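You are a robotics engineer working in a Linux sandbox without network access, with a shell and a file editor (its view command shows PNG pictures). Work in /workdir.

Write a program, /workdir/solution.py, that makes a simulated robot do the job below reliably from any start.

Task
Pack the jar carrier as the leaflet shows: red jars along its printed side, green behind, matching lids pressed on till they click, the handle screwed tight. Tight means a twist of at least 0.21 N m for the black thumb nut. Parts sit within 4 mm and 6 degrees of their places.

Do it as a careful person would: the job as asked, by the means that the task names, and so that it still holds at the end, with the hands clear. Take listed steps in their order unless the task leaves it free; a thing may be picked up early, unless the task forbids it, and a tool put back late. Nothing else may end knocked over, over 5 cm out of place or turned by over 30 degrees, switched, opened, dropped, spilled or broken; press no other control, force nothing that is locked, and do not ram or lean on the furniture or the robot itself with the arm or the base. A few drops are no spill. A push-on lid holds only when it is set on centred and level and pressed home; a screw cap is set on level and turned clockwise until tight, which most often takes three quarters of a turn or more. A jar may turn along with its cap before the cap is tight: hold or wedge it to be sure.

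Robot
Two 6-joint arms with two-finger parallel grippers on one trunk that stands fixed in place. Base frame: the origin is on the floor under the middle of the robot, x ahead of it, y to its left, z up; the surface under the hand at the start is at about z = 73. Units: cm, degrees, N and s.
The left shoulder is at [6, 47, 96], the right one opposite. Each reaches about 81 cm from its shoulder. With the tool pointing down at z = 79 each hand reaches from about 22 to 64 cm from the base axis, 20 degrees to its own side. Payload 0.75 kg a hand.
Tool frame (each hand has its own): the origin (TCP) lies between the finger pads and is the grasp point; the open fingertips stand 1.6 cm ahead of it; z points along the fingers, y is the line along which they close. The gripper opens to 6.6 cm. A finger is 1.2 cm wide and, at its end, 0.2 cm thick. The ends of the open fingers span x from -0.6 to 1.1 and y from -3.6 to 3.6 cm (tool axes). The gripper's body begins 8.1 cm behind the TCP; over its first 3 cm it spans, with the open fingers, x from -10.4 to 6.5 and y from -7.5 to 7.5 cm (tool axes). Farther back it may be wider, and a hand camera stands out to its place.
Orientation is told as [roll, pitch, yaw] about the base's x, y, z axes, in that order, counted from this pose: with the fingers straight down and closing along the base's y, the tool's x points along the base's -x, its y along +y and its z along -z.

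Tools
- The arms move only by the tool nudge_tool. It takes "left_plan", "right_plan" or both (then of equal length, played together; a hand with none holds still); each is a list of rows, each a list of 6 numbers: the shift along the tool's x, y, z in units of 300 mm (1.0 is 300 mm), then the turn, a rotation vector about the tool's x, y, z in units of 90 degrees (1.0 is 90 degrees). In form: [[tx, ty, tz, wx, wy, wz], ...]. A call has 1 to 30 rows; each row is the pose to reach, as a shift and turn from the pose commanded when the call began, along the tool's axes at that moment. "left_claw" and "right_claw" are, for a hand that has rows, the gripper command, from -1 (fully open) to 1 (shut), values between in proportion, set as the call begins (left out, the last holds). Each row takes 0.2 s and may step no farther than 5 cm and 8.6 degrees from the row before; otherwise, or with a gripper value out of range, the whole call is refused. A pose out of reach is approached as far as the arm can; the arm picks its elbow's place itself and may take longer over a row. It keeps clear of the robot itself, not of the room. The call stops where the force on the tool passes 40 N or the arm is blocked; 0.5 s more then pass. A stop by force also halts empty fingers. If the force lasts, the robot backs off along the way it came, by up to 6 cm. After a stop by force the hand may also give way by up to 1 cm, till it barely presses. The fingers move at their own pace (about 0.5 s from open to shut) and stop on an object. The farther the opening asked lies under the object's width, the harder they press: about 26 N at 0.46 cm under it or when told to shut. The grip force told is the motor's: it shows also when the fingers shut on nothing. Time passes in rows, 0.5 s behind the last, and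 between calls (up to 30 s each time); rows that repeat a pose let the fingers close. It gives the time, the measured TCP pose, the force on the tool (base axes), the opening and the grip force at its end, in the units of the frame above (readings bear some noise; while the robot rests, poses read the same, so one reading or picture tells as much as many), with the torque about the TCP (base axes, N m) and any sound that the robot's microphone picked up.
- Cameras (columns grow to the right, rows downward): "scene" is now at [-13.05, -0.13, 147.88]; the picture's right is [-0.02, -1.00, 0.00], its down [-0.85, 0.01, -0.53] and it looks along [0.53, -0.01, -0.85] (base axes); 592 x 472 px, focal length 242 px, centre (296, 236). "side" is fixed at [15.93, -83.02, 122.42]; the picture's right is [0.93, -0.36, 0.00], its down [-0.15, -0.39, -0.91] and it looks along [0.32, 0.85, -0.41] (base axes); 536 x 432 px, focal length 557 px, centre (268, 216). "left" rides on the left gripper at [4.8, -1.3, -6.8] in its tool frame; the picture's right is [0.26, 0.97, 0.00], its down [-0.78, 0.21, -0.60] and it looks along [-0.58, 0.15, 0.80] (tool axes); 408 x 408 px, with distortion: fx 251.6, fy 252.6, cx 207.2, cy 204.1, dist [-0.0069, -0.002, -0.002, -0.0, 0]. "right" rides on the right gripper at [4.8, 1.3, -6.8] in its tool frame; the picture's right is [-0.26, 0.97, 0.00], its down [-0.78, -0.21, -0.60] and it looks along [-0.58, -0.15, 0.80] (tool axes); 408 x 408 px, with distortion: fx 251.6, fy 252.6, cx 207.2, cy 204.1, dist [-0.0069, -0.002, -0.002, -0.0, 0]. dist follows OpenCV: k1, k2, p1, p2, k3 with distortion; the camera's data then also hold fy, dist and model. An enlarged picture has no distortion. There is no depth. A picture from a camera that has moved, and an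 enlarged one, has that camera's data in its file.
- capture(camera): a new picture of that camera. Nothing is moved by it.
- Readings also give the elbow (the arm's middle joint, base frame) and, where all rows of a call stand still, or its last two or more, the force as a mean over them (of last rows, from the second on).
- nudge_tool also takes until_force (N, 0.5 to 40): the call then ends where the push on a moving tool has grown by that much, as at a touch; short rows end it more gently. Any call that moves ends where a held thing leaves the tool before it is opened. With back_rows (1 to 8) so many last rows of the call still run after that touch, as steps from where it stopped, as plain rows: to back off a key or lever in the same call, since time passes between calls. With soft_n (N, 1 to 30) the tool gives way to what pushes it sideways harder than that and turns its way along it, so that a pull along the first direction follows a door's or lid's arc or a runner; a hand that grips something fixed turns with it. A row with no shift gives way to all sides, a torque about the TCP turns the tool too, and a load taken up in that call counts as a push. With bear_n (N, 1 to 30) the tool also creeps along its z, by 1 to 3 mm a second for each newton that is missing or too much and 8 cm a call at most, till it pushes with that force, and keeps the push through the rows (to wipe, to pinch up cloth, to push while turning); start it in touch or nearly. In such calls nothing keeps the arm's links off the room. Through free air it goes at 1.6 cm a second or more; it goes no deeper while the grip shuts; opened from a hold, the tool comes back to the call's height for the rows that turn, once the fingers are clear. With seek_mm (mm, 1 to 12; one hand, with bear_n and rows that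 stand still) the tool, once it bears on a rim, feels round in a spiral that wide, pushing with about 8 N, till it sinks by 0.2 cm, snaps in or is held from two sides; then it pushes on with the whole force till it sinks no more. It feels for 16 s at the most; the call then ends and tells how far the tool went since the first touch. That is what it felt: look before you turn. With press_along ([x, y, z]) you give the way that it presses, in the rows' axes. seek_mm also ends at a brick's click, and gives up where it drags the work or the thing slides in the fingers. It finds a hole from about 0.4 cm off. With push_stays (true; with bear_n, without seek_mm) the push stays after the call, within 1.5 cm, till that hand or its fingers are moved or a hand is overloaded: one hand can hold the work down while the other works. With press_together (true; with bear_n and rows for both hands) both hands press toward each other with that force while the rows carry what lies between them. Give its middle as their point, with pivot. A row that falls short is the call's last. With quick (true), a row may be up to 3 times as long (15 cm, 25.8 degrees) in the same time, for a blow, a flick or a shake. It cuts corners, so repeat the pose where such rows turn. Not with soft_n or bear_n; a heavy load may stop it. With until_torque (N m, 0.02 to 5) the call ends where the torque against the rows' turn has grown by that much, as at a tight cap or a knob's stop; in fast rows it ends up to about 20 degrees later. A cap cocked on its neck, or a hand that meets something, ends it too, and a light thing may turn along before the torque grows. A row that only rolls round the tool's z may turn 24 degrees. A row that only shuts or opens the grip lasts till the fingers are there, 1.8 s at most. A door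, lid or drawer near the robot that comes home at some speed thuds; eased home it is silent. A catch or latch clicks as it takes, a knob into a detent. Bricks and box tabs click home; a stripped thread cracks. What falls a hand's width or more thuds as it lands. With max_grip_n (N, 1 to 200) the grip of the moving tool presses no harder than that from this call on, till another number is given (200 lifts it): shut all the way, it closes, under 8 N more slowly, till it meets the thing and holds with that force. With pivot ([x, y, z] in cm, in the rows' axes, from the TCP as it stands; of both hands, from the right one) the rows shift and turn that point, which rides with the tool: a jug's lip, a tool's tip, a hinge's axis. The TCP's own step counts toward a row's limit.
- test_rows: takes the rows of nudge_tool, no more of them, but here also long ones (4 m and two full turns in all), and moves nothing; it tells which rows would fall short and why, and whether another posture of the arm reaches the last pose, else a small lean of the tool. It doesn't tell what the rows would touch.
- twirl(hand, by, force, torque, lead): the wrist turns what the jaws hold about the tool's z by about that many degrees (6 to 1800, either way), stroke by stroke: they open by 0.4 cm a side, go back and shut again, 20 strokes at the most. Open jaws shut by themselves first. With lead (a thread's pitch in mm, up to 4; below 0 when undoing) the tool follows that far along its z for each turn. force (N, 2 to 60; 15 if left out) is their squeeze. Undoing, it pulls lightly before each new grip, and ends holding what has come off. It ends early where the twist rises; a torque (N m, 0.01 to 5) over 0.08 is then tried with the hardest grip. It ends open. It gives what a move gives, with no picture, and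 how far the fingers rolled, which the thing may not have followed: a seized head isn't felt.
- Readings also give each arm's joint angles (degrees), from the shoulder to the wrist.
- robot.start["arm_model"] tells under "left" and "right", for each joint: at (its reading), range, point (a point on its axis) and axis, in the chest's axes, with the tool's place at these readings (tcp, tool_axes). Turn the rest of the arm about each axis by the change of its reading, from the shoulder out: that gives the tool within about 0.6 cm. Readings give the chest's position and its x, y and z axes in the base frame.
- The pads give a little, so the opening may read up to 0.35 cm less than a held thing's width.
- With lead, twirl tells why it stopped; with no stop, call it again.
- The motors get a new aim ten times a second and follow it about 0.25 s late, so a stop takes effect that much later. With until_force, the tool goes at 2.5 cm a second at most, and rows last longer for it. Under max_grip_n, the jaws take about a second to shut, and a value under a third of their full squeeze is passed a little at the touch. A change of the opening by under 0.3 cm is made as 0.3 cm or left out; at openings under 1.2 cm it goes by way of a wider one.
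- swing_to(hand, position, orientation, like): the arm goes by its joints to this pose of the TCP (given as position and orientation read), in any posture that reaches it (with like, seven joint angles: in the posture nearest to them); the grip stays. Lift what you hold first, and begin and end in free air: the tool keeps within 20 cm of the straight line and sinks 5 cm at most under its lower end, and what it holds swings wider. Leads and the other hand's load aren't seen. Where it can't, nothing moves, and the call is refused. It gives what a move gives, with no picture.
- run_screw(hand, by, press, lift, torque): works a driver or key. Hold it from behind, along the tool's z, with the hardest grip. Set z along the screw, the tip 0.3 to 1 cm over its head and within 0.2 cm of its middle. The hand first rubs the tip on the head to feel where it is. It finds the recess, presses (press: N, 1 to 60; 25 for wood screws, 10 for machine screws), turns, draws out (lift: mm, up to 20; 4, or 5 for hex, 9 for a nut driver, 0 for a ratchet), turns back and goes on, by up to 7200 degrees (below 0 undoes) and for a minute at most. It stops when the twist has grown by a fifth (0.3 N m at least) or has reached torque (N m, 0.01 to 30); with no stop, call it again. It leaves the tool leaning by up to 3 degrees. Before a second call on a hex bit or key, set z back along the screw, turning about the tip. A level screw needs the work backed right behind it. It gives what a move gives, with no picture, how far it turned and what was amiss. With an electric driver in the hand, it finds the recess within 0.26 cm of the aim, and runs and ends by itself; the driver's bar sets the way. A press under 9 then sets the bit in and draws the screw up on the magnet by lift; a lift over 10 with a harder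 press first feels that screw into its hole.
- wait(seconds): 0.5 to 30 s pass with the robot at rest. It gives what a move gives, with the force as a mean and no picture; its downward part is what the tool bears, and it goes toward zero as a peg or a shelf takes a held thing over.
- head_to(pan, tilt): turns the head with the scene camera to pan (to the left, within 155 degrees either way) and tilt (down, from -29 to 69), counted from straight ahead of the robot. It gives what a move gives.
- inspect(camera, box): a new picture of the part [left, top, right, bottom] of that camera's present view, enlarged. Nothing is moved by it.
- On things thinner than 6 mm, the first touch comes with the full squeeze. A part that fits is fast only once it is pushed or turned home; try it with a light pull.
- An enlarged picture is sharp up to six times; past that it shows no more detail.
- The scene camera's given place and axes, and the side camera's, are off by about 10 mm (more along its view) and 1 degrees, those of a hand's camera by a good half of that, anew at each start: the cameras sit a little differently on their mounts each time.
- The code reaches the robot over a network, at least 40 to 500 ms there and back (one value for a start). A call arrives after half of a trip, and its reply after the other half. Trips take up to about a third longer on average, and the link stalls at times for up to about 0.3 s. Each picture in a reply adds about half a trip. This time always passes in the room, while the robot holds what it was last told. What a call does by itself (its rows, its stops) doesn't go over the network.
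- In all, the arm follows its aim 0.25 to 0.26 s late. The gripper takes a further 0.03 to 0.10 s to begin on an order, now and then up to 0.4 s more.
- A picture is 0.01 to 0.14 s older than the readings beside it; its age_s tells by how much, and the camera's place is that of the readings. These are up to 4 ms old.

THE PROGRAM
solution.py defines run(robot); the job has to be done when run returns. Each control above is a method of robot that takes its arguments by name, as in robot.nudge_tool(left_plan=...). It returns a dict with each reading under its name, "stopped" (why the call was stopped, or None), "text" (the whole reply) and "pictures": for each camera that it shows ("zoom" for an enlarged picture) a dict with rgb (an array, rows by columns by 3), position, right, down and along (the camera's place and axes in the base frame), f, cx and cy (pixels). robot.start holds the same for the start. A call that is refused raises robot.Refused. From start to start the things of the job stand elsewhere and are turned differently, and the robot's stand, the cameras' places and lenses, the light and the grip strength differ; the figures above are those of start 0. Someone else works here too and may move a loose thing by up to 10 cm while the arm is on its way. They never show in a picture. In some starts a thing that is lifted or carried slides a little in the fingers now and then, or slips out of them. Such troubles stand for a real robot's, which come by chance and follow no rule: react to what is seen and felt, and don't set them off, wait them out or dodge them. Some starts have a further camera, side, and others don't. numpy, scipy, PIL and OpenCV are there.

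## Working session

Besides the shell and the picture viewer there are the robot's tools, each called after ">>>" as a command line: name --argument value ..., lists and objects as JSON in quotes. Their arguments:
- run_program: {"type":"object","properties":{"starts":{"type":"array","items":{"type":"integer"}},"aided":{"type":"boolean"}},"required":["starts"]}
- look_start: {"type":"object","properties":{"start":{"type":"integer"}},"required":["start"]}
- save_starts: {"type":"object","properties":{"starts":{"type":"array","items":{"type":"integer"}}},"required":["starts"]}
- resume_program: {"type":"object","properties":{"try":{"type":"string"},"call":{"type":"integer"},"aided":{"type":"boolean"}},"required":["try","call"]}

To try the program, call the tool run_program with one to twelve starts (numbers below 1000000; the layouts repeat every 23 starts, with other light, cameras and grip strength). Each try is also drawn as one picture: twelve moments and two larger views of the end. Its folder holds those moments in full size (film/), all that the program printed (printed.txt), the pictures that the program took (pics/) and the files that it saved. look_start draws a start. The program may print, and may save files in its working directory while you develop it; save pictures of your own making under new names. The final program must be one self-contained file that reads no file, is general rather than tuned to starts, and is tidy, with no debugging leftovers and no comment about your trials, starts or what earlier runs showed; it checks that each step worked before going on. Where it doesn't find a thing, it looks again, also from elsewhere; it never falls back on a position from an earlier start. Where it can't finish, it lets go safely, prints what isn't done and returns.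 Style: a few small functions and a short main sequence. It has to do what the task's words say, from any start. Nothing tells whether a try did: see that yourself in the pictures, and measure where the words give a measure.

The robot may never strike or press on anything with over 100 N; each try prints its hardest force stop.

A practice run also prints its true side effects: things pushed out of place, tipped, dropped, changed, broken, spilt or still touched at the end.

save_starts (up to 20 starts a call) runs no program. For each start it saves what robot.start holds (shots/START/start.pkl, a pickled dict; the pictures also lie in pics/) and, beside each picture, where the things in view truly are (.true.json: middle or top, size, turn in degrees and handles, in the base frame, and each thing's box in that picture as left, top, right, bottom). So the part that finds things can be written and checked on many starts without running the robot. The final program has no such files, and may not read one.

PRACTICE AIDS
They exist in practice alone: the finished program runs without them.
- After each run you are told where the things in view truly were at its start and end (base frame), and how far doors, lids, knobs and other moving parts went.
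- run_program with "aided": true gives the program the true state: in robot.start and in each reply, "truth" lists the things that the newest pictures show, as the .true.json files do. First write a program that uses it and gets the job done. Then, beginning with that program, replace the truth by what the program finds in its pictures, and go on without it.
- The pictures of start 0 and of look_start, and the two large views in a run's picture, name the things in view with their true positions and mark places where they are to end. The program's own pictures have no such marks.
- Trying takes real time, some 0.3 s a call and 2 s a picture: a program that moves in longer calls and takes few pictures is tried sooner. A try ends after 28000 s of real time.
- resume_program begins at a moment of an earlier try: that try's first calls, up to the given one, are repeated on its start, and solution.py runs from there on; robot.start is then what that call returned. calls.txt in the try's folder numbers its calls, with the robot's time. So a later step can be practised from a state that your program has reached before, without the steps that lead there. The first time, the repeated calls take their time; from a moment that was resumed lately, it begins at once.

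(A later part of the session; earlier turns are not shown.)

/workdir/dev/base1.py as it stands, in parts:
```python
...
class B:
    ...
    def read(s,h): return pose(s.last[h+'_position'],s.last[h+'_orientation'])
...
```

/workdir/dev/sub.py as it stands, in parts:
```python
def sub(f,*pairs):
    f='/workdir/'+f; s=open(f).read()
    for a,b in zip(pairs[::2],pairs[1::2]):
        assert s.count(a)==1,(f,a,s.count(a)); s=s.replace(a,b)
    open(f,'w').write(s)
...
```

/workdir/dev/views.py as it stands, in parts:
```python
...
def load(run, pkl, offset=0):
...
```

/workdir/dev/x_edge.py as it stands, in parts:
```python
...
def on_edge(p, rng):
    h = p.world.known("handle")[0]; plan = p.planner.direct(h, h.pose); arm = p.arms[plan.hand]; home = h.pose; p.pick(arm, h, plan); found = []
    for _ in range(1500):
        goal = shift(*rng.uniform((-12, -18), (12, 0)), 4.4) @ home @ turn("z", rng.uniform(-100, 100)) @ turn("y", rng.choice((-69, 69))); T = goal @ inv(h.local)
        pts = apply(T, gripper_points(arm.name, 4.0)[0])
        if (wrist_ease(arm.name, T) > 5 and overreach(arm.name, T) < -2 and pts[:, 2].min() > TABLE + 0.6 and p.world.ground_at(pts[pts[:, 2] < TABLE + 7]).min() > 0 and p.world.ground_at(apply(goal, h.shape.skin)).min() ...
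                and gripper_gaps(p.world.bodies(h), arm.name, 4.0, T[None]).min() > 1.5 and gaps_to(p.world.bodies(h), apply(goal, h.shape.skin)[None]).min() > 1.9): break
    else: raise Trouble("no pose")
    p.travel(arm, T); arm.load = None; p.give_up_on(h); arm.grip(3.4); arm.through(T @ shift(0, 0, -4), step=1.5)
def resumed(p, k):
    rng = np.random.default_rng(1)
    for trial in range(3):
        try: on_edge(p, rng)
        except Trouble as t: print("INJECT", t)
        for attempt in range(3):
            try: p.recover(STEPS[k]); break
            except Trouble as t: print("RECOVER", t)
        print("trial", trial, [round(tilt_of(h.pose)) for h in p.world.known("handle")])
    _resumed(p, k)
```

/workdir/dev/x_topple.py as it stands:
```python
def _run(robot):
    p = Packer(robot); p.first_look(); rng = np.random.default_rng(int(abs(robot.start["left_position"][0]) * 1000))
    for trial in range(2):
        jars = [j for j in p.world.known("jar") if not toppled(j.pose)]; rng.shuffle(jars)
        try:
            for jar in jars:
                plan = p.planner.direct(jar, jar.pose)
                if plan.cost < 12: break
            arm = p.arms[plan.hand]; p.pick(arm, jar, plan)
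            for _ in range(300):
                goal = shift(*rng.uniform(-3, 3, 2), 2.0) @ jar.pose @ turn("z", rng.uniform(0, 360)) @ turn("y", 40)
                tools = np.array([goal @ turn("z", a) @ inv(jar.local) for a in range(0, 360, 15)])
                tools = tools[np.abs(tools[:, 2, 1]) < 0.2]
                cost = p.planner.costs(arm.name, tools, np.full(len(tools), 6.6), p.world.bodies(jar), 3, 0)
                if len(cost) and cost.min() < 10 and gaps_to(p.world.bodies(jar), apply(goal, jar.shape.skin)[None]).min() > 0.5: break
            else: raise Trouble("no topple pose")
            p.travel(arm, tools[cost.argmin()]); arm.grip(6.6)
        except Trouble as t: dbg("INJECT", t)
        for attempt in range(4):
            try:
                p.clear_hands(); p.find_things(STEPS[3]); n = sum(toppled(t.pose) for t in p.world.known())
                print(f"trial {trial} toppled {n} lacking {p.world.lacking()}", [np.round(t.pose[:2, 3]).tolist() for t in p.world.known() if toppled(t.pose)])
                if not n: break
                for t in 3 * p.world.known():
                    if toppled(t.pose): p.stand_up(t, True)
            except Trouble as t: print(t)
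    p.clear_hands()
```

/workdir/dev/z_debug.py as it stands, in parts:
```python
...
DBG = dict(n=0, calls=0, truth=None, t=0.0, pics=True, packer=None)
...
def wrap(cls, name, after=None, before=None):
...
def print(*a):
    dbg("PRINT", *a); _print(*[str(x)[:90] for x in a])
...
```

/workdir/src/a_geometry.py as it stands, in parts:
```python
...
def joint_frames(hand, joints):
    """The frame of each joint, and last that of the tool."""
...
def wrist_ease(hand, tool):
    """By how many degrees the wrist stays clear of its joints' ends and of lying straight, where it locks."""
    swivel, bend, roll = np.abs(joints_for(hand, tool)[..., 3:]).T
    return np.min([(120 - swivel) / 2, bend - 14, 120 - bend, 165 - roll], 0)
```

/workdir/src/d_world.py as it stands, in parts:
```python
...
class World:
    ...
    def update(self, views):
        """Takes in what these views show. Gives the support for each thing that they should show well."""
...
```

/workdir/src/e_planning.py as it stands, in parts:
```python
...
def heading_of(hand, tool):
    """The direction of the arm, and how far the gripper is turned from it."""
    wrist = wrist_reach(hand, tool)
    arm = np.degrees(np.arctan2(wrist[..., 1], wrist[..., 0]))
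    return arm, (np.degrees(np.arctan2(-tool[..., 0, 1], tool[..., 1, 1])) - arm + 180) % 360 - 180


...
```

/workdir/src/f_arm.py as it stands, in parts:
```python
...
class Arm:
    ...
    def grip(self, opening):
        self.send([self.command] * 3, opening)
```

```bash
cd /workdir; export OMP_NUM_THREADS=1 OPENBLAS_NUM_THREADS=1; cat src/a_geometry.py > /tmp/g.py; cat > /tmp/q.py <<'E'
exec(open('/tmp/g.py').read())
import pickle,sys
np.set_printoptions(suppress=True, linewidth=200, precision=1)
f=open(f'/workdir/runs/042_start22/moves.pkl','rb')
while True:
    try: m=pickle.load(f)
    except Exception: break
    if 501<=m['call']<=507: print(m['call'],m['by'],m['n'],'q0',m['q0'],'q',m['q'],'qc',m['qc'],joint_frames(m['hand'],m['q'])[-1][:3,3])
E
python3 /tmp/q.py; sed -n '27,36p' runs/042_start22/log.txt | cut -c1-200
python3 - <<'E'
exec(open('/workdir/dev/sub.py').read())
sub('dev/x_edge.py','4.4) @ home','rng.uniform(4.2, 7)) @ home','rng.choice((-69, 69))','rng.choice((-1, 1)) * rng.uniform(42, 58)','arm.name, 4.0)[0])','arm.name, 6.6)[0])','arm.grip(3.4)','arm.grip(6.6)','wrist_ease(arm.name, T) > 5','wrist_ease(arm.name, T) > 5 and abs(heading_of(arm.name, T)[1]) < 100',
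'    for trial in range(3):\n','    for trial in range(12):\n        if DBG.get("flat", 0) >= 3: break\n',
'def resumed(p, k):','wrap(Packer, "lay_flat", None, lambda *a: DBG.update(flat=DBG.get("flat", 0) + 1))\ndef resumed(p, k):')
E
dev/build.sh 036_start22 15 16 dev/x_edge.py
```

```text
502 move 7 q0 [-42.6 -49.2  97.8   0.5  40.4 -29.7] q [-42.7 -46.2  98.    0.6  37.8 -29.8] qc [-42.7 -46.7  97.8   0.7  37.5 -29.9] [35.4 20.1 74.5]
503 grip 3 q0 [-42.7 -46.2  98.    0.6  37.8 -29.8] q [-42.7 -46.2  98.    0.9  37.5 -30.1] qc [-42.7 -46.7  97.8   0.7  37.5 -29.9] [35.5 20.  74.5]
506 move 32 q0 [-20.6 -58.8  99.1 -73.9  14.8 175.7] q [-42.5 -48.6  98.3  -1.1  41.  -28.7] qc [-42.8 -49.5  97.8  -0.1  40.9 -29. ] [34.9 20.2 76.1]
 503 1024.0  grip l (0,) w 2.1 f 27.4 F [-0.1, 0.4, 3.7]
 504 1032.0    TEXT nudge_tool left hand out of reach, approached as far as the arm can: row 30 (row 30: joint 6 at its end (1 is at the shoulder); short by 0.4 cm and 4.0 degrees)
 504 1032.0 PRINT INJECT a pose was out of reach
 504 1032.0 CLEAR_HANDS
 504 1032.0 PUT_BACK
 504 1032.0 PUT_ON_TABLE [35.17 20.61 73.  ]
 504 1032.0 BRING [35.17 20.61 73.  ]
 506 1040.5  move l [1, 22, 6] to [35.1  20.63 76.67] lean 1 err [-0.49  0.27 -0.55] 1.7 dq [ 0.29  0.69  0.26 -1.37  0.32  0.78] F [0.1, 0.2, 0.9] w 2.1
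 507 1040.5   look#9 scene mean 0.95 n5 handle 0.98 d[-0.05  0.06 -0.02] tilt 1.4 
 508 1040.5   look#10 left mean 0.85 n1  
2503 solution.py
```

>>> resume_program --try "036_start22" --call 482

```text
start 22: the program ran to its end; ended at 1513 s after 274 calls; force stops 0; side effects: pc handle is still touched; picture: runs/043_start22/film.png
truly, at the start (base frame, cm): jar carrier middle [54.4, -0.1, 80.5], turned -89.0 degrees; long divider middle [44.8, -26.5, 75.4], turned -107.0 degrees; short divider middle [38.1, -24.4, 75.4], turned -107.0 degrees; short divider middle [41.5, -25.5, 75.4], turned -107.0 degrees; smooth paste jar middle [42.7, 9.8, 76.4], turned -87.0 degrees; smooth paste jar middle [51.5, 16.1, 76.4], turned -94.0 degrees; smooth paste jar middle [62.8, 17.0, 76.4], turned -97.0 degrees; crunchy paste jar middle [43.2, 20.2, 76.4], turned -57.0 degrees; crunchy paste jar middle [54.5, 24.3, 76.4], turned -89.0 degrees; crunchy paste jar middle [64.1, 24.7, 76.4], turned -77.0 degrees; carrier handle middle [51.1, 30.4, 73.8], turned 0.0 degrees; red jar lid middle [54.7, -19.1, 73.7], turned -96.0 degrees; red jar lid middle [54.0, -26.6, 73.7], turned -90.0 degrees; red jar lid middle [54.6, -36.0, 73.7], turned -165.0 degrees; green jar lid middle [63.0, -18.3, 73.7], turned -87.0 degrees; green jar lid middle [70.1, -28.4, 73.7], turned -94.0 degrees
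truly, at the end (base frame, cm): jar carrier middle [41.3, -1.0, 80.5], turned -88.0 degrees; long divider middle [41.4, -1.0, 75.6], turned -88.0 degrees; short divider middle [41.3, 2.3, 75.6], turned -179.0 degrees; short divider middle [41.6, -4.3, 75.6], turned -178.0 degrees; smooth paste jar middle [38.3, -1.1, 77.2], turned -99.0 degrees; smooth paste jar middle [38.4, -7.9, 77.2], turned -91.0 degrees; smooth paste jar middle [37.8, 5.5, 77.2], turned -79.0 degrees; crunchy paste jar middle [44.6, -0.9, 77.2], turned -84.0 degrees; crunchy paste jar middle [44.9, -7.5, 77.2], turned -161.0 degrees; crunchy paste jar middle [44.5, 5.7, 77.2], turned -98.0 degrees; carrier handle middle [56.9, 17.4, 77.1], turned -102.0 degrees; red jar lid middle [38.3, -1.1, 80.3], turned -78.0 degrees; red jar lid middle [38.4, -7.9, 80.3], turned -163.0 degrees; red jar lid middle [37.8, 5.5, 80.3], turned -56.0 degrees; green jar lid middle [44.6, -0.9, 80.3], turned -24.0 degrees; green jar lid middle [44.5, 5.7, 80.3], turned -46.0 degrees
trial 0 [0]
INJECT no pose
trial 1 [0]
trial 2 [0]
RECOVER a pose was out of reach
RECOVER a pose was out of reach
RECOVER a pose was out of reach
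trial 3 [50]
Looking again: the handle can't be brought to its place
Looking again: a pose was out of reach
Looking again: a pose was out of reach
Looking again: a pose was out of reach
Looking again: a pose was out of reach
Looking again: a pose was out of reach
Looking again: a pose was out of reach
<run_path>.Trouble: the handle could not be packed
calls 756 sim 1513.2 real 1178
```

```bash
cd /workdir; n=$(grep -n "LAY_FLAT" runs/043_start22/log.txt | head -1 | cut -d: -f1); sed -n "$n,$((n+48))p" runs/043_start22/log.txt | cut -c1-215; sed -i 's/042_start22/043_start22/; s/501<=m\[.call.\]<=507/int(sys.argv[1])<=m["call"]<=int(sys.argv[2])/' /tmp/q.py
```

```text
 554 1109.8 LAY_FLAT handle
 554 1109.8 PICK handle left at [56.01 12.98] cost 17.8 lean 90 tcp [-1.68  0.42  0.8 ]
 555 1127.3  move l [11] to [56.89 13.17 78.8 ] lean 33 err [ 0.1   0.08 -0.48] 0.6 dq [ 0.06  1.29 -1.76  0.36  0.88 -0.55] F [-6.7, 3.2, 1.3] w 2.96
 556 1127.3   look#30 scene mean 0.93 n8 handle 0.99 d[-0.   -0.01 -0.  ] 
 557 1127.3   look#31 left mean 0.82 n2  
 558 1130.9  move l [1, 2] to [56.91 13.16 77.19] lean 33 err [ 0.01  0.09 -0.23] 0.3 dq [ 0.03  0.2  -0.04  0.2  -0.08 -0.07] F [-2.9, 1.6, 1.9] w 2.96
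 559 1130.9   look#32 left mean 0.85 n2 handle 0.87 d[-0.   -0.01  0.01] 
 560 1133.6  move l [2, 2] to [56.92 13.14 77.19] lean 33 err [-0.07  0.09 -0.02] 0.3 dq [ 0.03 -0.04  0.09  0.12  0.2   0.05] F [-2.1, 0.8, 1.2] w 2.96
 561 1133.6   look#33 left mean 0.86 n2 handle 0.82 d[-0.01 -0.02 -0.01] 
 562 1136.4  move l [2, 2] to [56.92 13.11 77.19] lean 33 err [-0.09  0.1  -0.01] 0.2 dq [ 0.06 -0.36  0.75 -0.05 -0.23  0.41] F [0.5, -0.8, 0.5] w 2.96
 563 1136.4   look#34 left mean 0.92 n2 handle 0.87 d[ 0.   -0.02 -0.01] 
 564 1139.0  move l [2, 2] to [56.92 13.08 77.19] lean 33 err [-0.01  0.14 -0.02] 0.4 dq [ 0.03 -0.31  0.55  0.31 -0.26 -0.02] F [-1.1, 1.4, 1.8] w 2.96
 565 1139.0   look#35 left mean 0.90 n2 handle 0.86 d[ 0.   -0.04 -0.  ] 
 566 1141.7  move l [1, 3] to [56.93 13.04 75.77] lean 33 err [ 0.07  0.14 -0.04] 0.4 dq [ 0.07  0.31 -0.67  0.42  0.52 -0.39] F [-5.9, 2.7, 1.7] w 2.96
 567 1143.4  grip l (0,) w 1.5 f 26.9 F [-3.3, 1.8, 1.1]
 568 1147.2    TEXT nudge_tool left hand out of reach, approached as far as the arm can: row 14 (row 14: joint 6 at its end (1 is at the shoulder); short by 0.7 cm and 6.0 degrees)
 568 1147.2 PRINT RECOVER a pose was out of reach
 568 1147.2 CLEAR_HANDS
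 568 1147.2 PUT_BACK
 568 1147.2 PUT_ON_TABLE [56.04 12.85 74.09]
 568 1147.2 BRING [56.04 12.85 74.09]
 569 1150.9  move l [1, 9, 1] to [56.97 13.19 77.73] lean 33 err [0.29 0.37 0.72] 0.9 dq [ 0.27 -1.32  1.09  0.51 -0.48  0.12] F [-6.0, 3.0, -0.3] w 1.5
 570 1150.9   look#36 scene mean 0.94 n7 handle 0.97 d[ 0.03  0.12 -0.06] tilt 88.9 
 571 1150.9   look#37 left mean 0.96 n1  
 572 1155.1  move l [2, 5] to [56.89 13.04 75.78] lean 32 err [0.34 0.17 0.52] 0.7 dq [ 0.26 -0.64  0.28  0.03 -0.29  0.13] F [-5.9, 3.1, 0.6] w 1.5
 573 1156.5  press l 3 err [0.39 0.19 0.26] 0.8 dq [ 0.26 -0.32  0.11  0.11 -0.52  0.19] F [0.2, -0.4, 0.4] T [-0.05, 0.05, -0.05] w 1.5
 573 1156.5 RELEASE
 574 1158.0  grip l (2.5,) w 2.5 f 0.1 F [-2.8, 2.4, 0.4]
 575 1159.8  move l [4] to [57.14 13.26 78.3 ] lean 32 err [ 0.1   0.06 -0.1 ] 0.6 dq [-0.01  0.89 -1.74  0.56  1.1  -0.7 ] F [-0.6, 0.0, -1.8] w 2.5
 576 1159.8   look#38 scene mean 0.94 n8 handle 0.98 d[-0.16  0.01 -0.  ] 
 577 1159.8   look#39 left mean 0.84 n2  
 578 1164.8  move l [11] to [ 30.  38. 100.] lean 40 err [0.06 0.19 0.79] 2.1 dq [ 0.84 -1.47 -0.18 -0.54  0.27  0.96] F [3.6, -1.1, 0.3] w 2.5
 579 1165.9 FIND_THINGS
 582 1165.9   look#40 scene mean 0.94 n20 green jar 0.85 d[-0. -0.  0.]; red jar 0.91 d[-0. -0.  0.]; red jar 0.88 d[-0.01 -0.    0.  ] 
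 582 1165.9   look#41 scene mean 0.94 n20 green jar 0.85 d[-0. -0.  0.]; red jar 0.91 d[-0. -0.  0.]; red jar 0.88 d[-0. -0.  0.] 
 582 1165.9 SURVEY lacking []
 582 1165.9 STAND_UP handle
 582 1165.9 LAY_FLAT handle
 582 1165.9 PICK handle left at [56.3  13.02] cost 18.3 lean 90 tcp [-1.68  0.42  0.8 ]
 583 1174.1  move l [11] to [57.18 13.22 78.79] lean 33 err [-0.77 -0.27 -0.64] 0.6 dq [-0.49 -0.74  2.8  -0.43 -1.37  0.7 ] F [-5.9, 2.6, 0.3] w 3.0
 584 1174.1   look#42 scene mean 0.92 n8 handle 0.97 d[ 0.02  0.02 -0.  ] 
 585 1174.1   look#43 left mean 0.88 n2  
 586 1178.0  move l [2, 2] to [57.21 13.24 77.18] lean 33 err [-0.35 -0.17 -0.9 ] 0.5 dq [-0.31  0.6   0.49 -0.01 -0.64  0.06] F [2.1, -0.8, 0.9] w 3.0
 587 1178.0   look#44 left mean 0.90 n2 handle 0.84 d[ 0.03 -0.05  0.02] 
 588 1181.3  move l [4, 2] to [57.24 13.2  77.18] lean 33 err [ 0.06 -0.26 -0.13] 0.1 dq [-0.21  0.89 -1.55  0.14  0.53 -0.53] F [0.4, -0.1, 1.3] w 3.0
 589 1181.3   look#45 left mean 0.92 n2 handle 0.90 d[-0.01 -0.07 -0.  ] 
 590 1183.8  move l [1, 2] to [57.18 13.16 75.77] lean 33 err [-0.15  0.09 -0.23] 0.1 dq [ 0.05 -0.32  1.15 -0.24 -0.6   0.48] F [-5.8, 2.7, 0.8] w 3.0
 591 1185.4  grip l (0,) w 1.5 f 26.7 F [-6.2, 2.8, 1.7]
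 592 1189.2    TEXT nudge_tool left hand out of reach, approached as far as the arm can: row 14 (row 14: joint 6 at its end (1 is at the shoulder); short by 0.7 cm and 6.0 degrees)
```

```bash
cd /workdir && wc -l src/*.py && cat dev/build.sh && cat dev/t_tip.py && cat /tmp/q.py
```

```text
   135 src/a_geometry.py
   198 src/b_shapes.py
   312 src/c_vision.py
   446 src/d_world.py
   423 src/e_planning.py
   160 src/f_arm.py
   684 src/g_job.py
  2358 total
#!/bin/bash
# build.sh [final] | build.sh [RESUME-path step [stop [extra file]]]
cd /workdir
if [ "$1" = final ]; then cat src/[a-y]_*.py > solution.py; else
 { cat src/[a-y]_*.py; if [ -n "$1" ] && [ "$1" != - ]; then echo "RESUME=('/workdir/runs/$1/state$2.pkl',$2)"; else echo "RESUME=None"; fi; echo "STOP=${3:-99}"; cat dev/z_debug.py; [ -n "$4" ] && cat $4; } > solution.py; fi
python3 -m py_compile solution.py && wc -l solution.py
exec(open('dev/tools.py').read())
w=state('039_start21',15)['world']; p=Planner(w); h=w.known('handle')[0]
for x,y,yaw in ((51,26.5,-95),(51,26.5,85),(50,18,-70),(58,22,-120),(44,22,-30),(56,12,0),(40,20,-90)):
    h.slid_to(standing(x,y,yaw)@h.shape.on_side,.1,1); t0=time.time(); plan,flat=p.tipping(h)
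    if plan.hand is None: print(x,y,yaw,'none'); continue
    T=plan.goal@plan.grasp.tool; S=plan.source@plan.grasp.tool
    print(x,y,yaw,round(plan.cost,1),plan.hand,'src',S[:3,3],joints_for(plan.hand,S).round(),'goal',T[:3,3],T[:3,2],joints_for(plan.hand,T).round(),'flat',flat[:2,3],'low',apply(T,gripper_points(plan.hand,2.6)[0])[:,2].min().round(2),round(time.time()-t0,1))
exec(open('/tmp/g.py').read())
import pickle,sys
np.set_printoptions(suppress=True, linewidth=200, precision=1)
f=open(f'/workdir/runs/043_start22/moves.pkl','rb')
while True:
    try: m=pickle.load(f)
    except Exception: break
    if int(sys.argv[1])<=m["call"]<=int(sys.argv[2]): print(m['call'],m['by'],m['n'],'q0',m['q0'],'q',m['q'],'qc',m['qc'],joint_frames(m['hand'],m['q'])[-1][:3,3])
```

```bash
cd /workdir && cat src/e_planning.py
```

```text
# ---------------------------------------------------------------- planning

REACH, NEAR, NEVER = 59.6, 2.0, 1e3
STAND_EDGE = 15, 81
LOW_ELBOW = UPPER_ARM * turn("z", 10.3)[:2, 0]
WIDTHS = {"jar": 5.0, "lid": 5.2, "nut": 2.94, "handle": 2.2, "long divider": 0.5, "short divider": 0.5}
LIFTS = {"carrier": 3.0, "long divider": 12.0, "short divider": 5.5, "jar": 6.0, "lid": 3.0, "handle": 4.5, "nut": 3.0}
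LEAN_GAINS = {"long divider": 4.7, "short divider": 6.0, "jar": 9.0, "lid": 8.0, "handle": 6.0, "nut": 0.0}
CRAMPED_GAINS = {"jar": -0.5, "lid": 4.0}
LEANS = (0, 8, 15, 21, 27, 33, 38, 43, 48)
SIDE_LEANS = (42, 48, 54, 65, 78, 90, 105, 120, 132)
FLAT_LEANS = (10, 25, 36, 41, 45, 49, 53)
LOWS = {"jar": (4.0, 4.4), "lid": (0.25,), "nut": (0.55,)}
Grasp = namedtuple("Grasp", "tool width cost")
Plan = namedtuple("Plan", "cost hand grasp source goal")
NO_PLAN = Plan(NEVER, None, None, None, None)


def best(plans):
    return min(plans, key=lambda plan: plan.cost, default=NO_PLAN)


class Step(namedtuple("Step", "kind colour place hand")):
    """A thing's place in the carrier, and the hand that usually brings it."""

    def __str__(self):
        return f"{self.colour} {self.kind}".strip()


STEPS = ([Step("long divider", "", shift(0, 0, FLOOR), "right")]
         + [Step("short divider", "", standing(0, y, 90, FLOOR), "right") for y in (CELL_X, -CELL_X)]
         + [Step(kind, colour, shift(x, y, z), hand)
            for kind, z, hand in (("jar", FLOOR, "left"), ("lid", FLOOR + LID_SEAT, "right"))
            for colour, x in (("green", CELL_X), ("red", -CELL_X)) for y in (-CELL_Y, 0, CELL_Y)]
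         + [Step("handle", "", shift(0, 0, POST_TOP), "left")]
         + [Step("nut", "", shift(0, STUD_Y * side, HANDLE_TOP), hand) for hand, side in SIDE.items()])
SHORTS = (1, 2)
STAGES = (range(0, 3), range(3, 9), range(9, 15), range(15, 16), range(16, 18))


def pinch(x, y, low, heading, lean):
    """The tool's pose with its fingertips about (x, y), reaching down to `low`, and leaning toward the heading."""
    height = low + 0.6 * np.cos(np.radians(lean)) + 0.48 * abs(np.sin(np.radians(lean)))
    return standing(x, y, heading, height) @ turn("y", -lean) @ DOWN @ shift(-PAD_X, 0, 0.6 - TIP)


@functools.cache
def grasps(kind, style=""):
    """The ways to hold a thing, in its own frame. The style may ask for an "upright" tool, for one to "drag"
    a lid with, or for one that comes from the "side" of a thing, to turn it over."""
    rest = SHAPES[kind].on_side if (kind, style) == ("handle", "side") else np.eye(4)
    if (kind, style) == ("jar", "side"):
        return [Grasp(pinch(0.4 * way, 0, 3.6, 0, way * lean), WIDTHS[kind], 0) for way in (-1, 1) for lean in SIDE_LEANS]
    if style == "side" and SHAPES[kind].round:
        return [Grasp(face @ pinch(0, 0, low, 0, way * lean), WIDTHS[kind], 0) for way in (-1, 1) for lean in FLAT_LEANS
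                for face, low in ((np.eye(4), LOWS[kind][0]), (SHAPES[kind].on_head, 0.25))]
    if style == "side":
        spots = [(0.8, y, 1.1, heading, 1.6, 0.15 * y * y) for y in (-4, -2, 0, 2, 4) for heading in (-90, 90)]
    elif style == "drag":
        spots = [(-1.0, y, SHAPES[kind].height, 0, 6.6, 0) for y in (-4.2, 4.2)]
    elif kind == "carrier":
        spots = [(-6.75, y, 2.7, heading, 0.8, 0.1 * abs(y)) for y in (-7, -5, -2, 0, 2, 5, 7) for heading in (-90, 90)]
        spots += [(x, y, 2.7, 0, 1.8, 1.5) for x in (-5.2, -4) for y in (-STUD_Y, STUD_Y)]
        spots += [(0, y, 8.0, heading, 2.2, 2.5) for y in (-STUD_Y, STUD_Y) for heading in (-90, 90)]
    elif SHAPES[kind].round:
        spots = [(-PAD_X * (kind == "nut"), 0, low, 0, WIDTHS[kind], 2.0 * (low - LOWS[kind][0])) for low in LOWS[kind]]
    else:
        offsets = {"handle": range(-4, 3), "long divider": range(-3, 4), "short divider": (-4.5, -3.7, -3, -2, -1.2)}
        spots = [(0, y, 0.25 if kind == "handle" else 1.8, 90, WIDTHS[kind], 0.08 * y * y) for y in offsets[kind]]
    return [Grasp(inv(rest) @ pinch(x, y, low, heading, lean), width, cost + lean / 25 + (lean / 35) ** 4)
            for x, y, low, heading, width, cost in spots for lean in ((0,) if style == "upright" else LEANS)]


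def stances(kind, pose):
    """The poses in which a thing looks just the same."""
    step = 360 if kind == "carrier" else 15 if SHAPES[kind].round else 180
    return np.array([pose @ turn("z", angle) for angle in range(0, 360, step)])


@functools.cache
def gripper_points(hand, width):
    """Points on the gripper, and the room that each of them needs."""
    hulls = gripper_hulls(hand, width)
    fingers = np.vstack([np.vstack([corners, skin(corners, 0.45)]) for corners in hulls[:2]])
    body = np.vstack([np.vstack([corners, skin(corners, 1.1)]) for corners in hulls[2:]])
    return np.vstack([fingers, body]), np.r_[np.full(len(fingers), 0.08), np.full(len(body), 0.4)]


def gaps_to(bodies, points, needs=0.0):
    """For each body and each row of points, the least gap between them, up to NEAR."""
    gaps, needs = np.full((len(bodies), len(points)), NEAR), np.broadcast_to(needs, points.shape[:2])
    rows, columns = np.nonzero(points[..., 2] < TABLE + STUD_TOP + 2 * NEAR)
    points, needs = points[rows, columns], needs[rows, columns]
    for gap, (shape, pose) in zip(gaps, bodies):
        corners = apply(pose, shape.corners)
        low, high = corners.min(0) - NEAR - 0.4, corners.max(0) + NEAR + 0.4
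        near = np.flatnonzero(points[:, 2] < high[2])
        near = near[(np.abs(2 * points[near] - low - high) < high - low)[:, :2].all(1)]
        local, measure = apply(inv(pose), points[near]), Solid.distances if toppled(pose) else Solid.gaps
        np.minimum.at(gap, rows[near], np.min([measure(solid, local) for solid in shape.solids], 0).clip(0) - needs[near])
    return gaps


@functools.cache
def gripper_solids(hand, width):
    return [Solid(corners) for corners in gripper_hulls(hand, width)]


def gripper_gaps(bodies, hand, width, tools):
    """For each body and each tool pose, the room to spare between the two. The studs are too thin to be
    met by the gripper's points, so they are tested against its solids."""
    points, needs = gripper_points(hand, round(width, 1))
    gaps = gaps_to(bodies, apply(tools, points), needs)
    for gap, (shape, pose) in zip(gaps, bodies):
        if shape is SHAPES["carrier"]:
            studs = apply(inv(tools) @ pose, STUD_AXES)
            for solid in gripper_solids(hand, round(width, 1)):
                np.minimum(gap, solid.distances(studs).min(1) - STUD_RADIUS - 0.3, out=gap)
    return gaps


@contextlib.contextmanager
def supposing(thing, pose, gone=()):
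    """For a while, the thing is believed to have this pose and the others to be gone."""
    base = thing.base
    thing.base = thing.local @ inv(thing.pose) @ pose @ inv(thing.local) @ base
    for other in gone:
        other.lost = True
    try:
        yield
    finally:
        thing.base = base
        for other in gone:
            other.lost = False


def heading_of(hand, tool):
    """The direction of the arm, and how far the gripper is turned from it."""
    wrist = wrist_reach(hand, tool)
    arm = np.degrees(np.arctan2(wrist[..., 1], wrist[..., 0]))
    return arm, (np.degrees(np.arctan2(-tool[..., 0, 1], tool[..., 1, 1])) - arm + 180) % 360 - 180


def overreach(hand, tool):
    """How far the wrist lies beyond its reach, measured level. The elbow can't sink as low as the shoulder."""
    wrist = wrist_reach(hand, tool)
    stretched = np.sqrt((REACH ** 2 - wrist[..., 2] ** 2).clip(0))
    bent = LOW_ELBOW[0] + np.sqrt((FOREARM ** 2 - (wrist[..., 2] - LOW_ELBOW[1]).clip(None, 0) ** 2).clip(0))
    return norm(wrist[..., :2], axis=-1) - np.minimum(stretched, bent)


def within_reach(hand, tool):
    """The same pose, drawn level toward the shoulder if it is out of reach."""
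    outward = wrist_reach(hand, tool)[:2]
    return shift(*(-max(0.0, overreach(hand, tool)) * outward / norm(outward))) @ tool


def eased(hand, tool):
    """The same pose, stood up about the TCP as far as it takes to keep the wrist from locking."""
    x, y, _ = wrist_reach(hand, tool)
    tips = twists_from(np.radians(np.arange(0, 40, 2))[:, None] * (0, 0, 0, -y, x, 0) / np.hypot(x, y))
    tools = frame(tool[:3, 3]) @ tips @ frame(rotation=tool[:3, :3])
    return tools[wrist_ease(hand, tools).clip(None, -2).argmax()]


def raised(pose, z):
    return shift(0, 0, z - pose[2, 3]) @ pose


def sweep(hand, start, end, step):
    """Poses after `start` up to `end`, about `step` cm apart, with the wrist on a straight line."""
    headings = [sum(heading_of(hand, pose)) for pose in (start, end)]
    first, last = (turn("z", -heading) @ frame(rotation=pose[:3, :3]) for heading, pose in zip(headings, (start, end)))
    bend = untwist(inv(first) @ last)
    count = int(max(norm(end[:3, 3] - start[:3, 3]) / step, abs(headings[1] - headings[0]) / (2.2 * step),
                    np.degrees(norm(bend)) / (2 * step))) + 1
    poses = []
    for share in np.arange(1, count + 1) / count:
        wrist = shoulder(hand) + (1 - share) * wrist_reach(hand, start) + share * wrist_reach(hand, end)
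        heading = (1 - share) * headings[0] + share * headings[1]
        poses.append(frame(wrist) @ turn("z", heading) @ first @ twist(share * bend) @ shift(0, 0, WRIST))
    return poses


def swing(hand, start, end, step):
    """Poses after `start` up to `end`, with all joints turning evenly."""
    first, last = joints_for(hand, start), joints_for(hand, end)
    count = int(np.abs((last - first) * (2, 2, 2, 1, 1, 1)).max() / (2.2 * step)) + 1
    return [joint_frames(hand, angles)[-1] for angles in np.linspace(first, last, count + 1)[1:]]


def off_stand(points):
    """How far the points are clear of the robot's own stand."""
    return norm((points[..., ::2] - STAND_EDGE).clip(0), axis=-1) - 3


class Planner:
    """Chooses grasps, paths and places from what the world is believed to be."""

    def __init__(self, world):
        self.world = world

    def costs(self, hand, tools, widths, bodies, lift, slack):
        """How awkward each tool pose is, if it is to be left straight upward by `lift`."""
        beyond = np.maximum(overreach(hand, tools), overreach(hand, shift(0, 0, lift) @ tools))
        twisted, ease = np.abs(heading_of(hand, tools)[1]), wrist_ease(hand, tools)
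        askew = np.abs(tools[:, 2, 1])
        costs = ramp(beyond, -3.1, 0) ** 2 + (twisted / 110) ** 2 + 2 * ramp(-ease, -10, 0) + 12 * askew ** 2
        costs[(beyond > slack) | (twisted > 140) | (ease < -15 * slack) | (tools[:, 2, 2] > -0.5)] = NEVER
        for width in set(widths[costs < NEVER]):
            rows = np.flatnonzero((costs < NEVER) & (widths == width))
            points, needs = gripper_points(hand, round(width, 1))
            points = apply(tools[rows], points)
            height = points[..., 2] - TABLE
            gaps = np.vstack([gripper_gaps(bodies, hand, width, tools[rows]), height[:, needs > 0.1].min(1) - 0.5,
                              off_stand(points).min(1)]).clip(None, NEAR)
            foreign = (1.5 - self.world.ground_at(points)).clip(0, 4) * ramp(-height, -22, -6) * (self.world.inboard(points) > 2)
            costs[rows] += np.where(gaps < -slack, NEVER, 0.8 / (gaps.clip(0) + 0.15) - 0.8 / (NEAR + 0.15)).sum(0)
            costs[rows] += foreign.max(1) + 3 * (2.5 - self.world.before_leaflet(points).min(1)).clip(0, 4)
            costs[rows] += NEVER * (askew[rows] > 0.3) * (height.min(1) < 0.2)
        return costs

    def stance_costs(self, hand, thing, pose, options, room, slack=0.0):
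        """For each grasp, the cost of the best stance of the thing at this pose, and that stance."""
        poses = stances(thing.kind, pose)
        tools = np.vstack([poses @ grasp.tool for grasp in options])
        widths = np.repeat([min(6.6, grasp.width + room) for grasp in options], len(poses))
        with supposing(thing, pose):
            bodies = self.world.bodies(thing if thing.shape.round else None)
        lift = LIFTS[thing.kind] if self.in_carrier(pose) else min(3.0, LIFTS[thing.kind])
        costs = self.costs(hand, tools, widths, bodies, lift, slack).reshape(len(options), -1)
        return costs.min(1), poses[costs.argmin(1)]

    def as_held(self, thing, goal):
        """The cost of the best stance at the goal for a thing that a hand holds, and that stance."""
        grasp = Grasp(inv(thing.local), thing.holder.width + 0.15, 0)
        (cost,), (pose,) = self.stance_costs(thing.holder.name, thing, goal, [grasp], 0.8, slack=0.3)
        return cost, pose

    def in_carrier(self, pose):
        return (np.abs(apply(inv(self.world.carrier.pose), pose[:3, 3])[:2]) < (7.15, 11.45)).all()

    def ends(self, thing, pose, room, style=""):
        return {hand: self.stance_costs(hand, thing, pose, grasps(thing.kind, style), room) for hand in SIDE}

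    def join(self, thing, sources, goals, style=""):
        """The best plan between a source and a goal, both as `ends` gives them."""
        options = grasps(thing.kind, style)
        return best(Plan(grasp.cost + sources[hand][0][k] + goals[hand][0][k], hand, grasp, sources[hand][1][k],
                         goals[hand][1][k]) for hand in sources for k, grasp in enumerate(options))

    def direct(self, thing, goal):
        style = "upright" if thing.kind == "nut" and self.in_carrier(goal) else ""
        return self.join(thing, self.ends(thing, thing.pose, 1.4, style), self.ends(thing, goal, 0.8, style), style)

    def grip_cost(self, thing, pose):
        return min(costs.min() for costs, _ in self.ends(thing, pose, 1.4).values())

    def left_at(self, plan, thing, pose):
        """The plan, with what it costs to take the thing on from this pose."""
        return plan._replace(cost=plan.cost + 2 * self.grip_cost(thing, pose) + self.crowding(thing, pose))

    def dragging(self, lid):
        """The best plan to draw a lid nearer with a fingertip."""
        goals = [shift(*offset) @ lid.pose for radius in (3, 5) for offset in ring(radius, 0, 12)[:, :3]]
        sources = self.ends(lid, lid.pose, 0, "drag")
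        return best(self.left_at(self.join(lid, sources, self.ends(lid, goal, 0, "drag"), "drag"), lid, goal) for goal in goals)

    def tipping(self, handle):
        """The best plan to tilt the handle off its edge, and the pose into which it will fall from there."""
        plans, sources, rest = [], self.ends(handle, handle.pose, 1.4, "side"), handle.rest
        for across, along, way in itertools.product((-10, -5, 0, 5, 10), (-5, 0, 5), (-1, 1)):
            edge = handle.pose @ inv(rest) @ shift(across, along)
            goal = edge @ shift(0, 0, 0.5) @ turn("y", 48 * way) @ shift(-0.8 - 0.8 * way) @ rest
            with supposing(handle, goal, [handle]):
                plan = self.join(handle, sources, self.ends(handle, goal, 1.0, "side"), "side")
            plans.append((self.left_at(plan, handle, edge @ shift(1.1 * way)), edge @ shift(1.1 * way)))
        return min(plans, key=lambda pair: pair[0].cost)

    def crowding(self, thing, pose):
        """What it costs that a thing at this pose comes near to others or to the end of the bare table."""
        points = apply(pose, thing.shape.skin)
        gap = gaps_to(self.world.bodies(thing), points[None]).min()
        return 8 * ramp(-gap, -1.2, 0) + NEVER * (gap < 0.1) + np.clip(2 - self.world.ground_at(points), 0, 4).mean()

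    def righting(self, thing):
        """The best plan to stand a toppled round thing up, or else to lay it on its side where that can be done.
        One that is upside down may have to be brought to a roomy spot first."""
        plans, sources, shape = [], self.ends(thing, thing.pose, 1.4, "side"), thing.shape
        hand = min(SIDE, key=lambda name: sources[name][0].min())
        for spot in self.free_spots(thing, hand, hand, [], 8):
            upright = self.ends(thing, spot, 1.4, "side")
            plans.append(self.join(thing, sources, upright, "side"))
            for pose in spot @ twists(0, 0, 0, 0, 0, range(0, 360, 45)) @ shift(-shape.height / 2) @ shape.on_side:
                laid = self.ends(thing, pose, 1.4, "side")
                plan, rest = self.join(thing, sources, laid, "side"), self.join(thing, laid, upright, "side")
                plans.append(plan._replace(cost=plan.cost + rest.cost + self.crowding(thing, pose) + 5))
            if not lying(thing.pose):
                plan = self.join(thing, sources, self.ends(thing, spot @ shape.on_head, 1.4, "side"), "side")
                plans.append(plan._replace(cost=plan.cost + 45))
        return best(plans)

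    def free_spots(self, thing, first, then, reserved, count=12):
        """Roomy spots on the bare table to which one hand can bring a thing for another, the best first."""
        spots = GROUND.reshape(-1, 3)
        spots = spots[np.abs(spots[:, 1]) < 40]
        spots = spots[np.minimum(self.world.ground_at(spots), self.world.inboard(spots) + 1) > thing.shape.radius + 1.5]
        discs = (np.vstack([ring(radius, 0.5, 12)[:, :3], (0, 0, 0.5)]) for radius in thing.shape.radius + np.array([0, 2]))
        near, far = (gaps_to(self.world.bodies(thing) + reserved, spots[:, None] + disc) for disc in discs)
        easy = {first: max(56, norm(thing.pose[:2, 3] - shoulder(first)[:2]) - 3), OTHER[first]: 56, then: 56}
        beyond = {hand: norm(spots[:, :2] - shoulder(hand)[:2], axis=1) - easy[hand] for hand in SIDE}
        costs = (NEVER * (near.min(0) < 0.8) + (2 * NEAR - near - far).sum(0) + 0.04 * norm(spots - thing.pose[:3, 3], axis=1)
                 + sum(0.05 * beyond[hand].clip(0) ** 2 if hand in (first, then) else 0.2 * (8 - beyond[hand]).clip(0) for hand in SIDE))
        chosen = []
        while len(chosen) < count and costs.min() < NEVER:
            chosen.append(spots[costs.argmin()])
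            costs[norm(spots - chosen[-1], axis=1) < 3.5] = NEVER
        return [frame(spot) for spot in chosen]

    def via_table(self, thing, goal, hand, reserved=()):
        """The best plan to set a thing down where that hand can take it on, to `goal` if one is given."""
        style, plans = "upright" * (thing.kind == "nut"), []
        sources = self.ends(thing, thing.pose, 1.4)
        goals = None if goal is None else self.ends(thing, goal, 0.8, style)
        first = min(SIDE, key=lambda name: sources[name][0].min() - 6 * (name == hand))
        for spot in self.free_spots(thing, first, hand, list(reserved)):
            there = self.ends(thing, spot, 1.4)
            plan = self.join(thing, {first: sources[first]}, there)
            onward = self.ends(thing, spot, 1.4, style) if style else there
            rest = onward[hand][0].min() if goal is None else self.join(thing, onward, goals, style).cost
            plans.append(plan._replace(cost=plan.cost + rest))
        return best(plans)

    def reaches(self, thing, hand):
        return self.ends(thing, thing.pose, 1.4)[hand][0].min() < 6

    def onward(self, things, goal, hand):
        """The best next move of one of the things toward a goal, as (plan, thing, whether it ends on the table)."""
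        moves = [(self.direct(thing, goal), thing, False) for thing in things]
        if things and "divider" not in things[0].kind and min(plan.cost for plan, _, _ in moves) > 7:
            goals = self.ends(things[0], goal, 0.8, "upright" * (things[0].kind == "nut"))
            hand = min(SIDE, key=lambda name: goals[name][0].min() - 3 * (name == hand))
            thing = min(things, key=lambda thing: norm(thing.pose[:3, 3] - shoulder(hand)))
            if goals[hand][0].min() < NEVER:
                plan = self.via_table(thing, goal, hand)
                if plan.cost > 30 and not self.reaches(thing, hand):
                    plan = self.via_table(thing, None, hand)
                moves.append((plan, thing, True))
        return min(moves, key=lambda move: move[0].cost + 2 * move[2], default=(NO_PLAN, None, False))

    def strain(self, poses, steps):
        """Roughly how hard these steps are to reach, for each pose of the carrier."""
        total = 0.0
        for step in steps:
            places, height = apply(poses, step.place[None, :3, 3])[:, 0], step.place[2, 3] + LIFTS[step.kind] + 22
            handover = 6.0 if step.kind == "jar" else 2.0
            upright, costs = np.sqrt(REACH ** 2 - (TABLE + height - shoulder("left")[2]) ** 2), []
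            for hand, side in SIDE.items():
                behind_stud = step.place[0, 3] > 0 and step.place[1, 3] * side > CELL_X
                gain = (CRAMPED_GAINS if behind_stud else LEAN_GAINS)[step.kind]
                short = norm(places[:, :2] - shoulder(hand)[:2], axis=1) - upright - gain
                costs.append(ramp(short, -3, 0) ** 2 + 8 * ramp(short, -0.8, 0.2) + short.clip(0) + handover * (hand != step.hand))
            total += np.min(costs, 0)
        return total

    def slide(self, poses):
        """The carrier's poses on its way to each of these."""
        start, shares = self.world.carrier.pose, np.linspace(0.15, 1, 8)
        return np.array([[start @ twist(share * untwist(inv(start) @ pose)) for share in shares] for pose in poses])

    def work_poses(self, steps):
        """Poses for the carrier as (cost, pose, things in the way), the best first."""
        carrier = self.world.carrier
        rim = carrier.shape.solids[0].edges[:, :3]
        rim = rim[rim[:, 2] > FLOOR - 0.01][::3]
        poses = twists(np.arange(40, 53), np.arange(-8, 22), TABLE, 0, 0, yaw_of(carrier.pose) + np.arange(-12, 13, 4))
        fixed = [(thing.shape, thing.pose) for thing in self.world.known("rack")]
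        poses = poses[(self.world.inboard(apply(poses, rim)).min(1) > 0.5) & (gaps_to(fixed, apply(poses, rim)).min(0) > 0.5)]
        poses = poses[np.argsort(self.strain(poses, steps))[:1200]]
        loose = [thing for thing in self.world.known() if carrier not in thing.chain()]
        gaps = gaps_to([(t.shape, t.pose) for t in loose], apply(self.slide(poses), rim).reshape(len(poses), -1, 3))
        gaps += (1.0 - gaps_to([(t.shape, t.pose) for t in loose], apply(carrier.pose, rim)[None])).clip(0, 0.6)
        prices = np.array([[{"nut": 1.0, "lid": 2.0, "jar": 2.5, "handle": 8.0}.get(thing.kind, NEVER)] for thing in loose])
        moves = np.array([untwist(inv(carrier.pose) @ pose) for pose in poses])
        costs = (self.strain(poses, steps) + np.where(gaps < 0.9, prices, 0.5 * (NEAR - gaps.clip(None, NEAR))).sum(0)
                 + 0.1 * norm(moves[:, :3], axis=1) + 6 * np.abs(moves[:, 5]))
        while costs.min() < NEVER:
            k = costs.argmin()
            yield costs[k], poses[k], [thing for thing, gap in zip(loose, gaps[:, k]) if gap < 0.9]
            costs[norm((moves - moves[k]) * (1, 1, 0, 0, 0, 12), axis=1) < 2.5] = NEVER

    def crossing(self, hand, start, end, step, points):
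        """Poses from one to the other, bowed toward the robot as far as it takes to keep these points off the leaflet."""
        for way in (sweep, swing):
            poses = np.array(way(hand, start, end, step))
            bow = np.sin(np.linspace(0, np.pi, len(poses) + 1)[1:]).clip(0) ** 0.7
            gaps = self.world.before_leaflet(apply(np.r_[[start], poses], points)).min(1)
            depth = np.clip(((min(3.5, gaps[0], gaps[-1]) - gaps[1:]) / np.maximum(bow, 0.3)).max(), 0, 15)
            poses = [eased(hand, shift(-depth * share) @ pose) for share, pose in zip(bow, poses[:-1])] + [end]
            ease = wrist_ease(hand, np.array([start] + poses))
            if ease.min() > min(0, ease[0], ease[-1]) - 2:
                break
        return poses

    def route(self, hand, start, end, width, load=None, step=3.0):
        """Legs of poses from `start` up, across and down to `end`, as low as is safe."""
        bodies, points = self.world.bodies(load), gripper_points(hand, round(width, 1))[0]
        carried = apply(load.local, load.shape.skin) if load else points[:1]
        points, lowest = np.vstack([points, carried]), min(start[2, 3], end[2, 3])
        for z in np.r_[np.arange(lowest, TABLE + 26, 1.5), TABLE + 26]:
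            first, last = (within_reach(hand, raised(pose, max(z, pose[2, 3]))) for pose in (start, end))
            across = np.array([first] + self.crossing(hand, first, last, 1.5, points))
            away = norm(across[:, None, :2, 3] - [start[:2, 3], end[:2, 3]], axis=2).min(1)
            across[:, 2, 3] -= (0.5 if load else 2.5) * ramp(away, 1, 7)
            swept = apply(across, points)
            room = np.vstack([gripper_gaps(bodies, hand, width, across), gaps_to(bodies, apply(across, carried)),
                              swept[..., 2].min(1) - TABLE, off_stand(swept).min(1) + 0.9]).min(0)
            foreign = (self.world.ground_at(swept) < 0) & (swept[..., 2] < TABLE + 12) & (self.world.inboard(swept) > 2)
            if (room >= 0.9 + 0.9 * ramp(away, 0, 6)).all() and not foreign[away > 6].any():
                break
        legs = (sweep(hand, start, first, step), self.crossing(hand, first, last, step, points), sweep(hand, last, end, step))
        return [leg for leg, origin in zip(legs, (start, first, last)) if norm(leg[-1] - origin) > 0.05]
```

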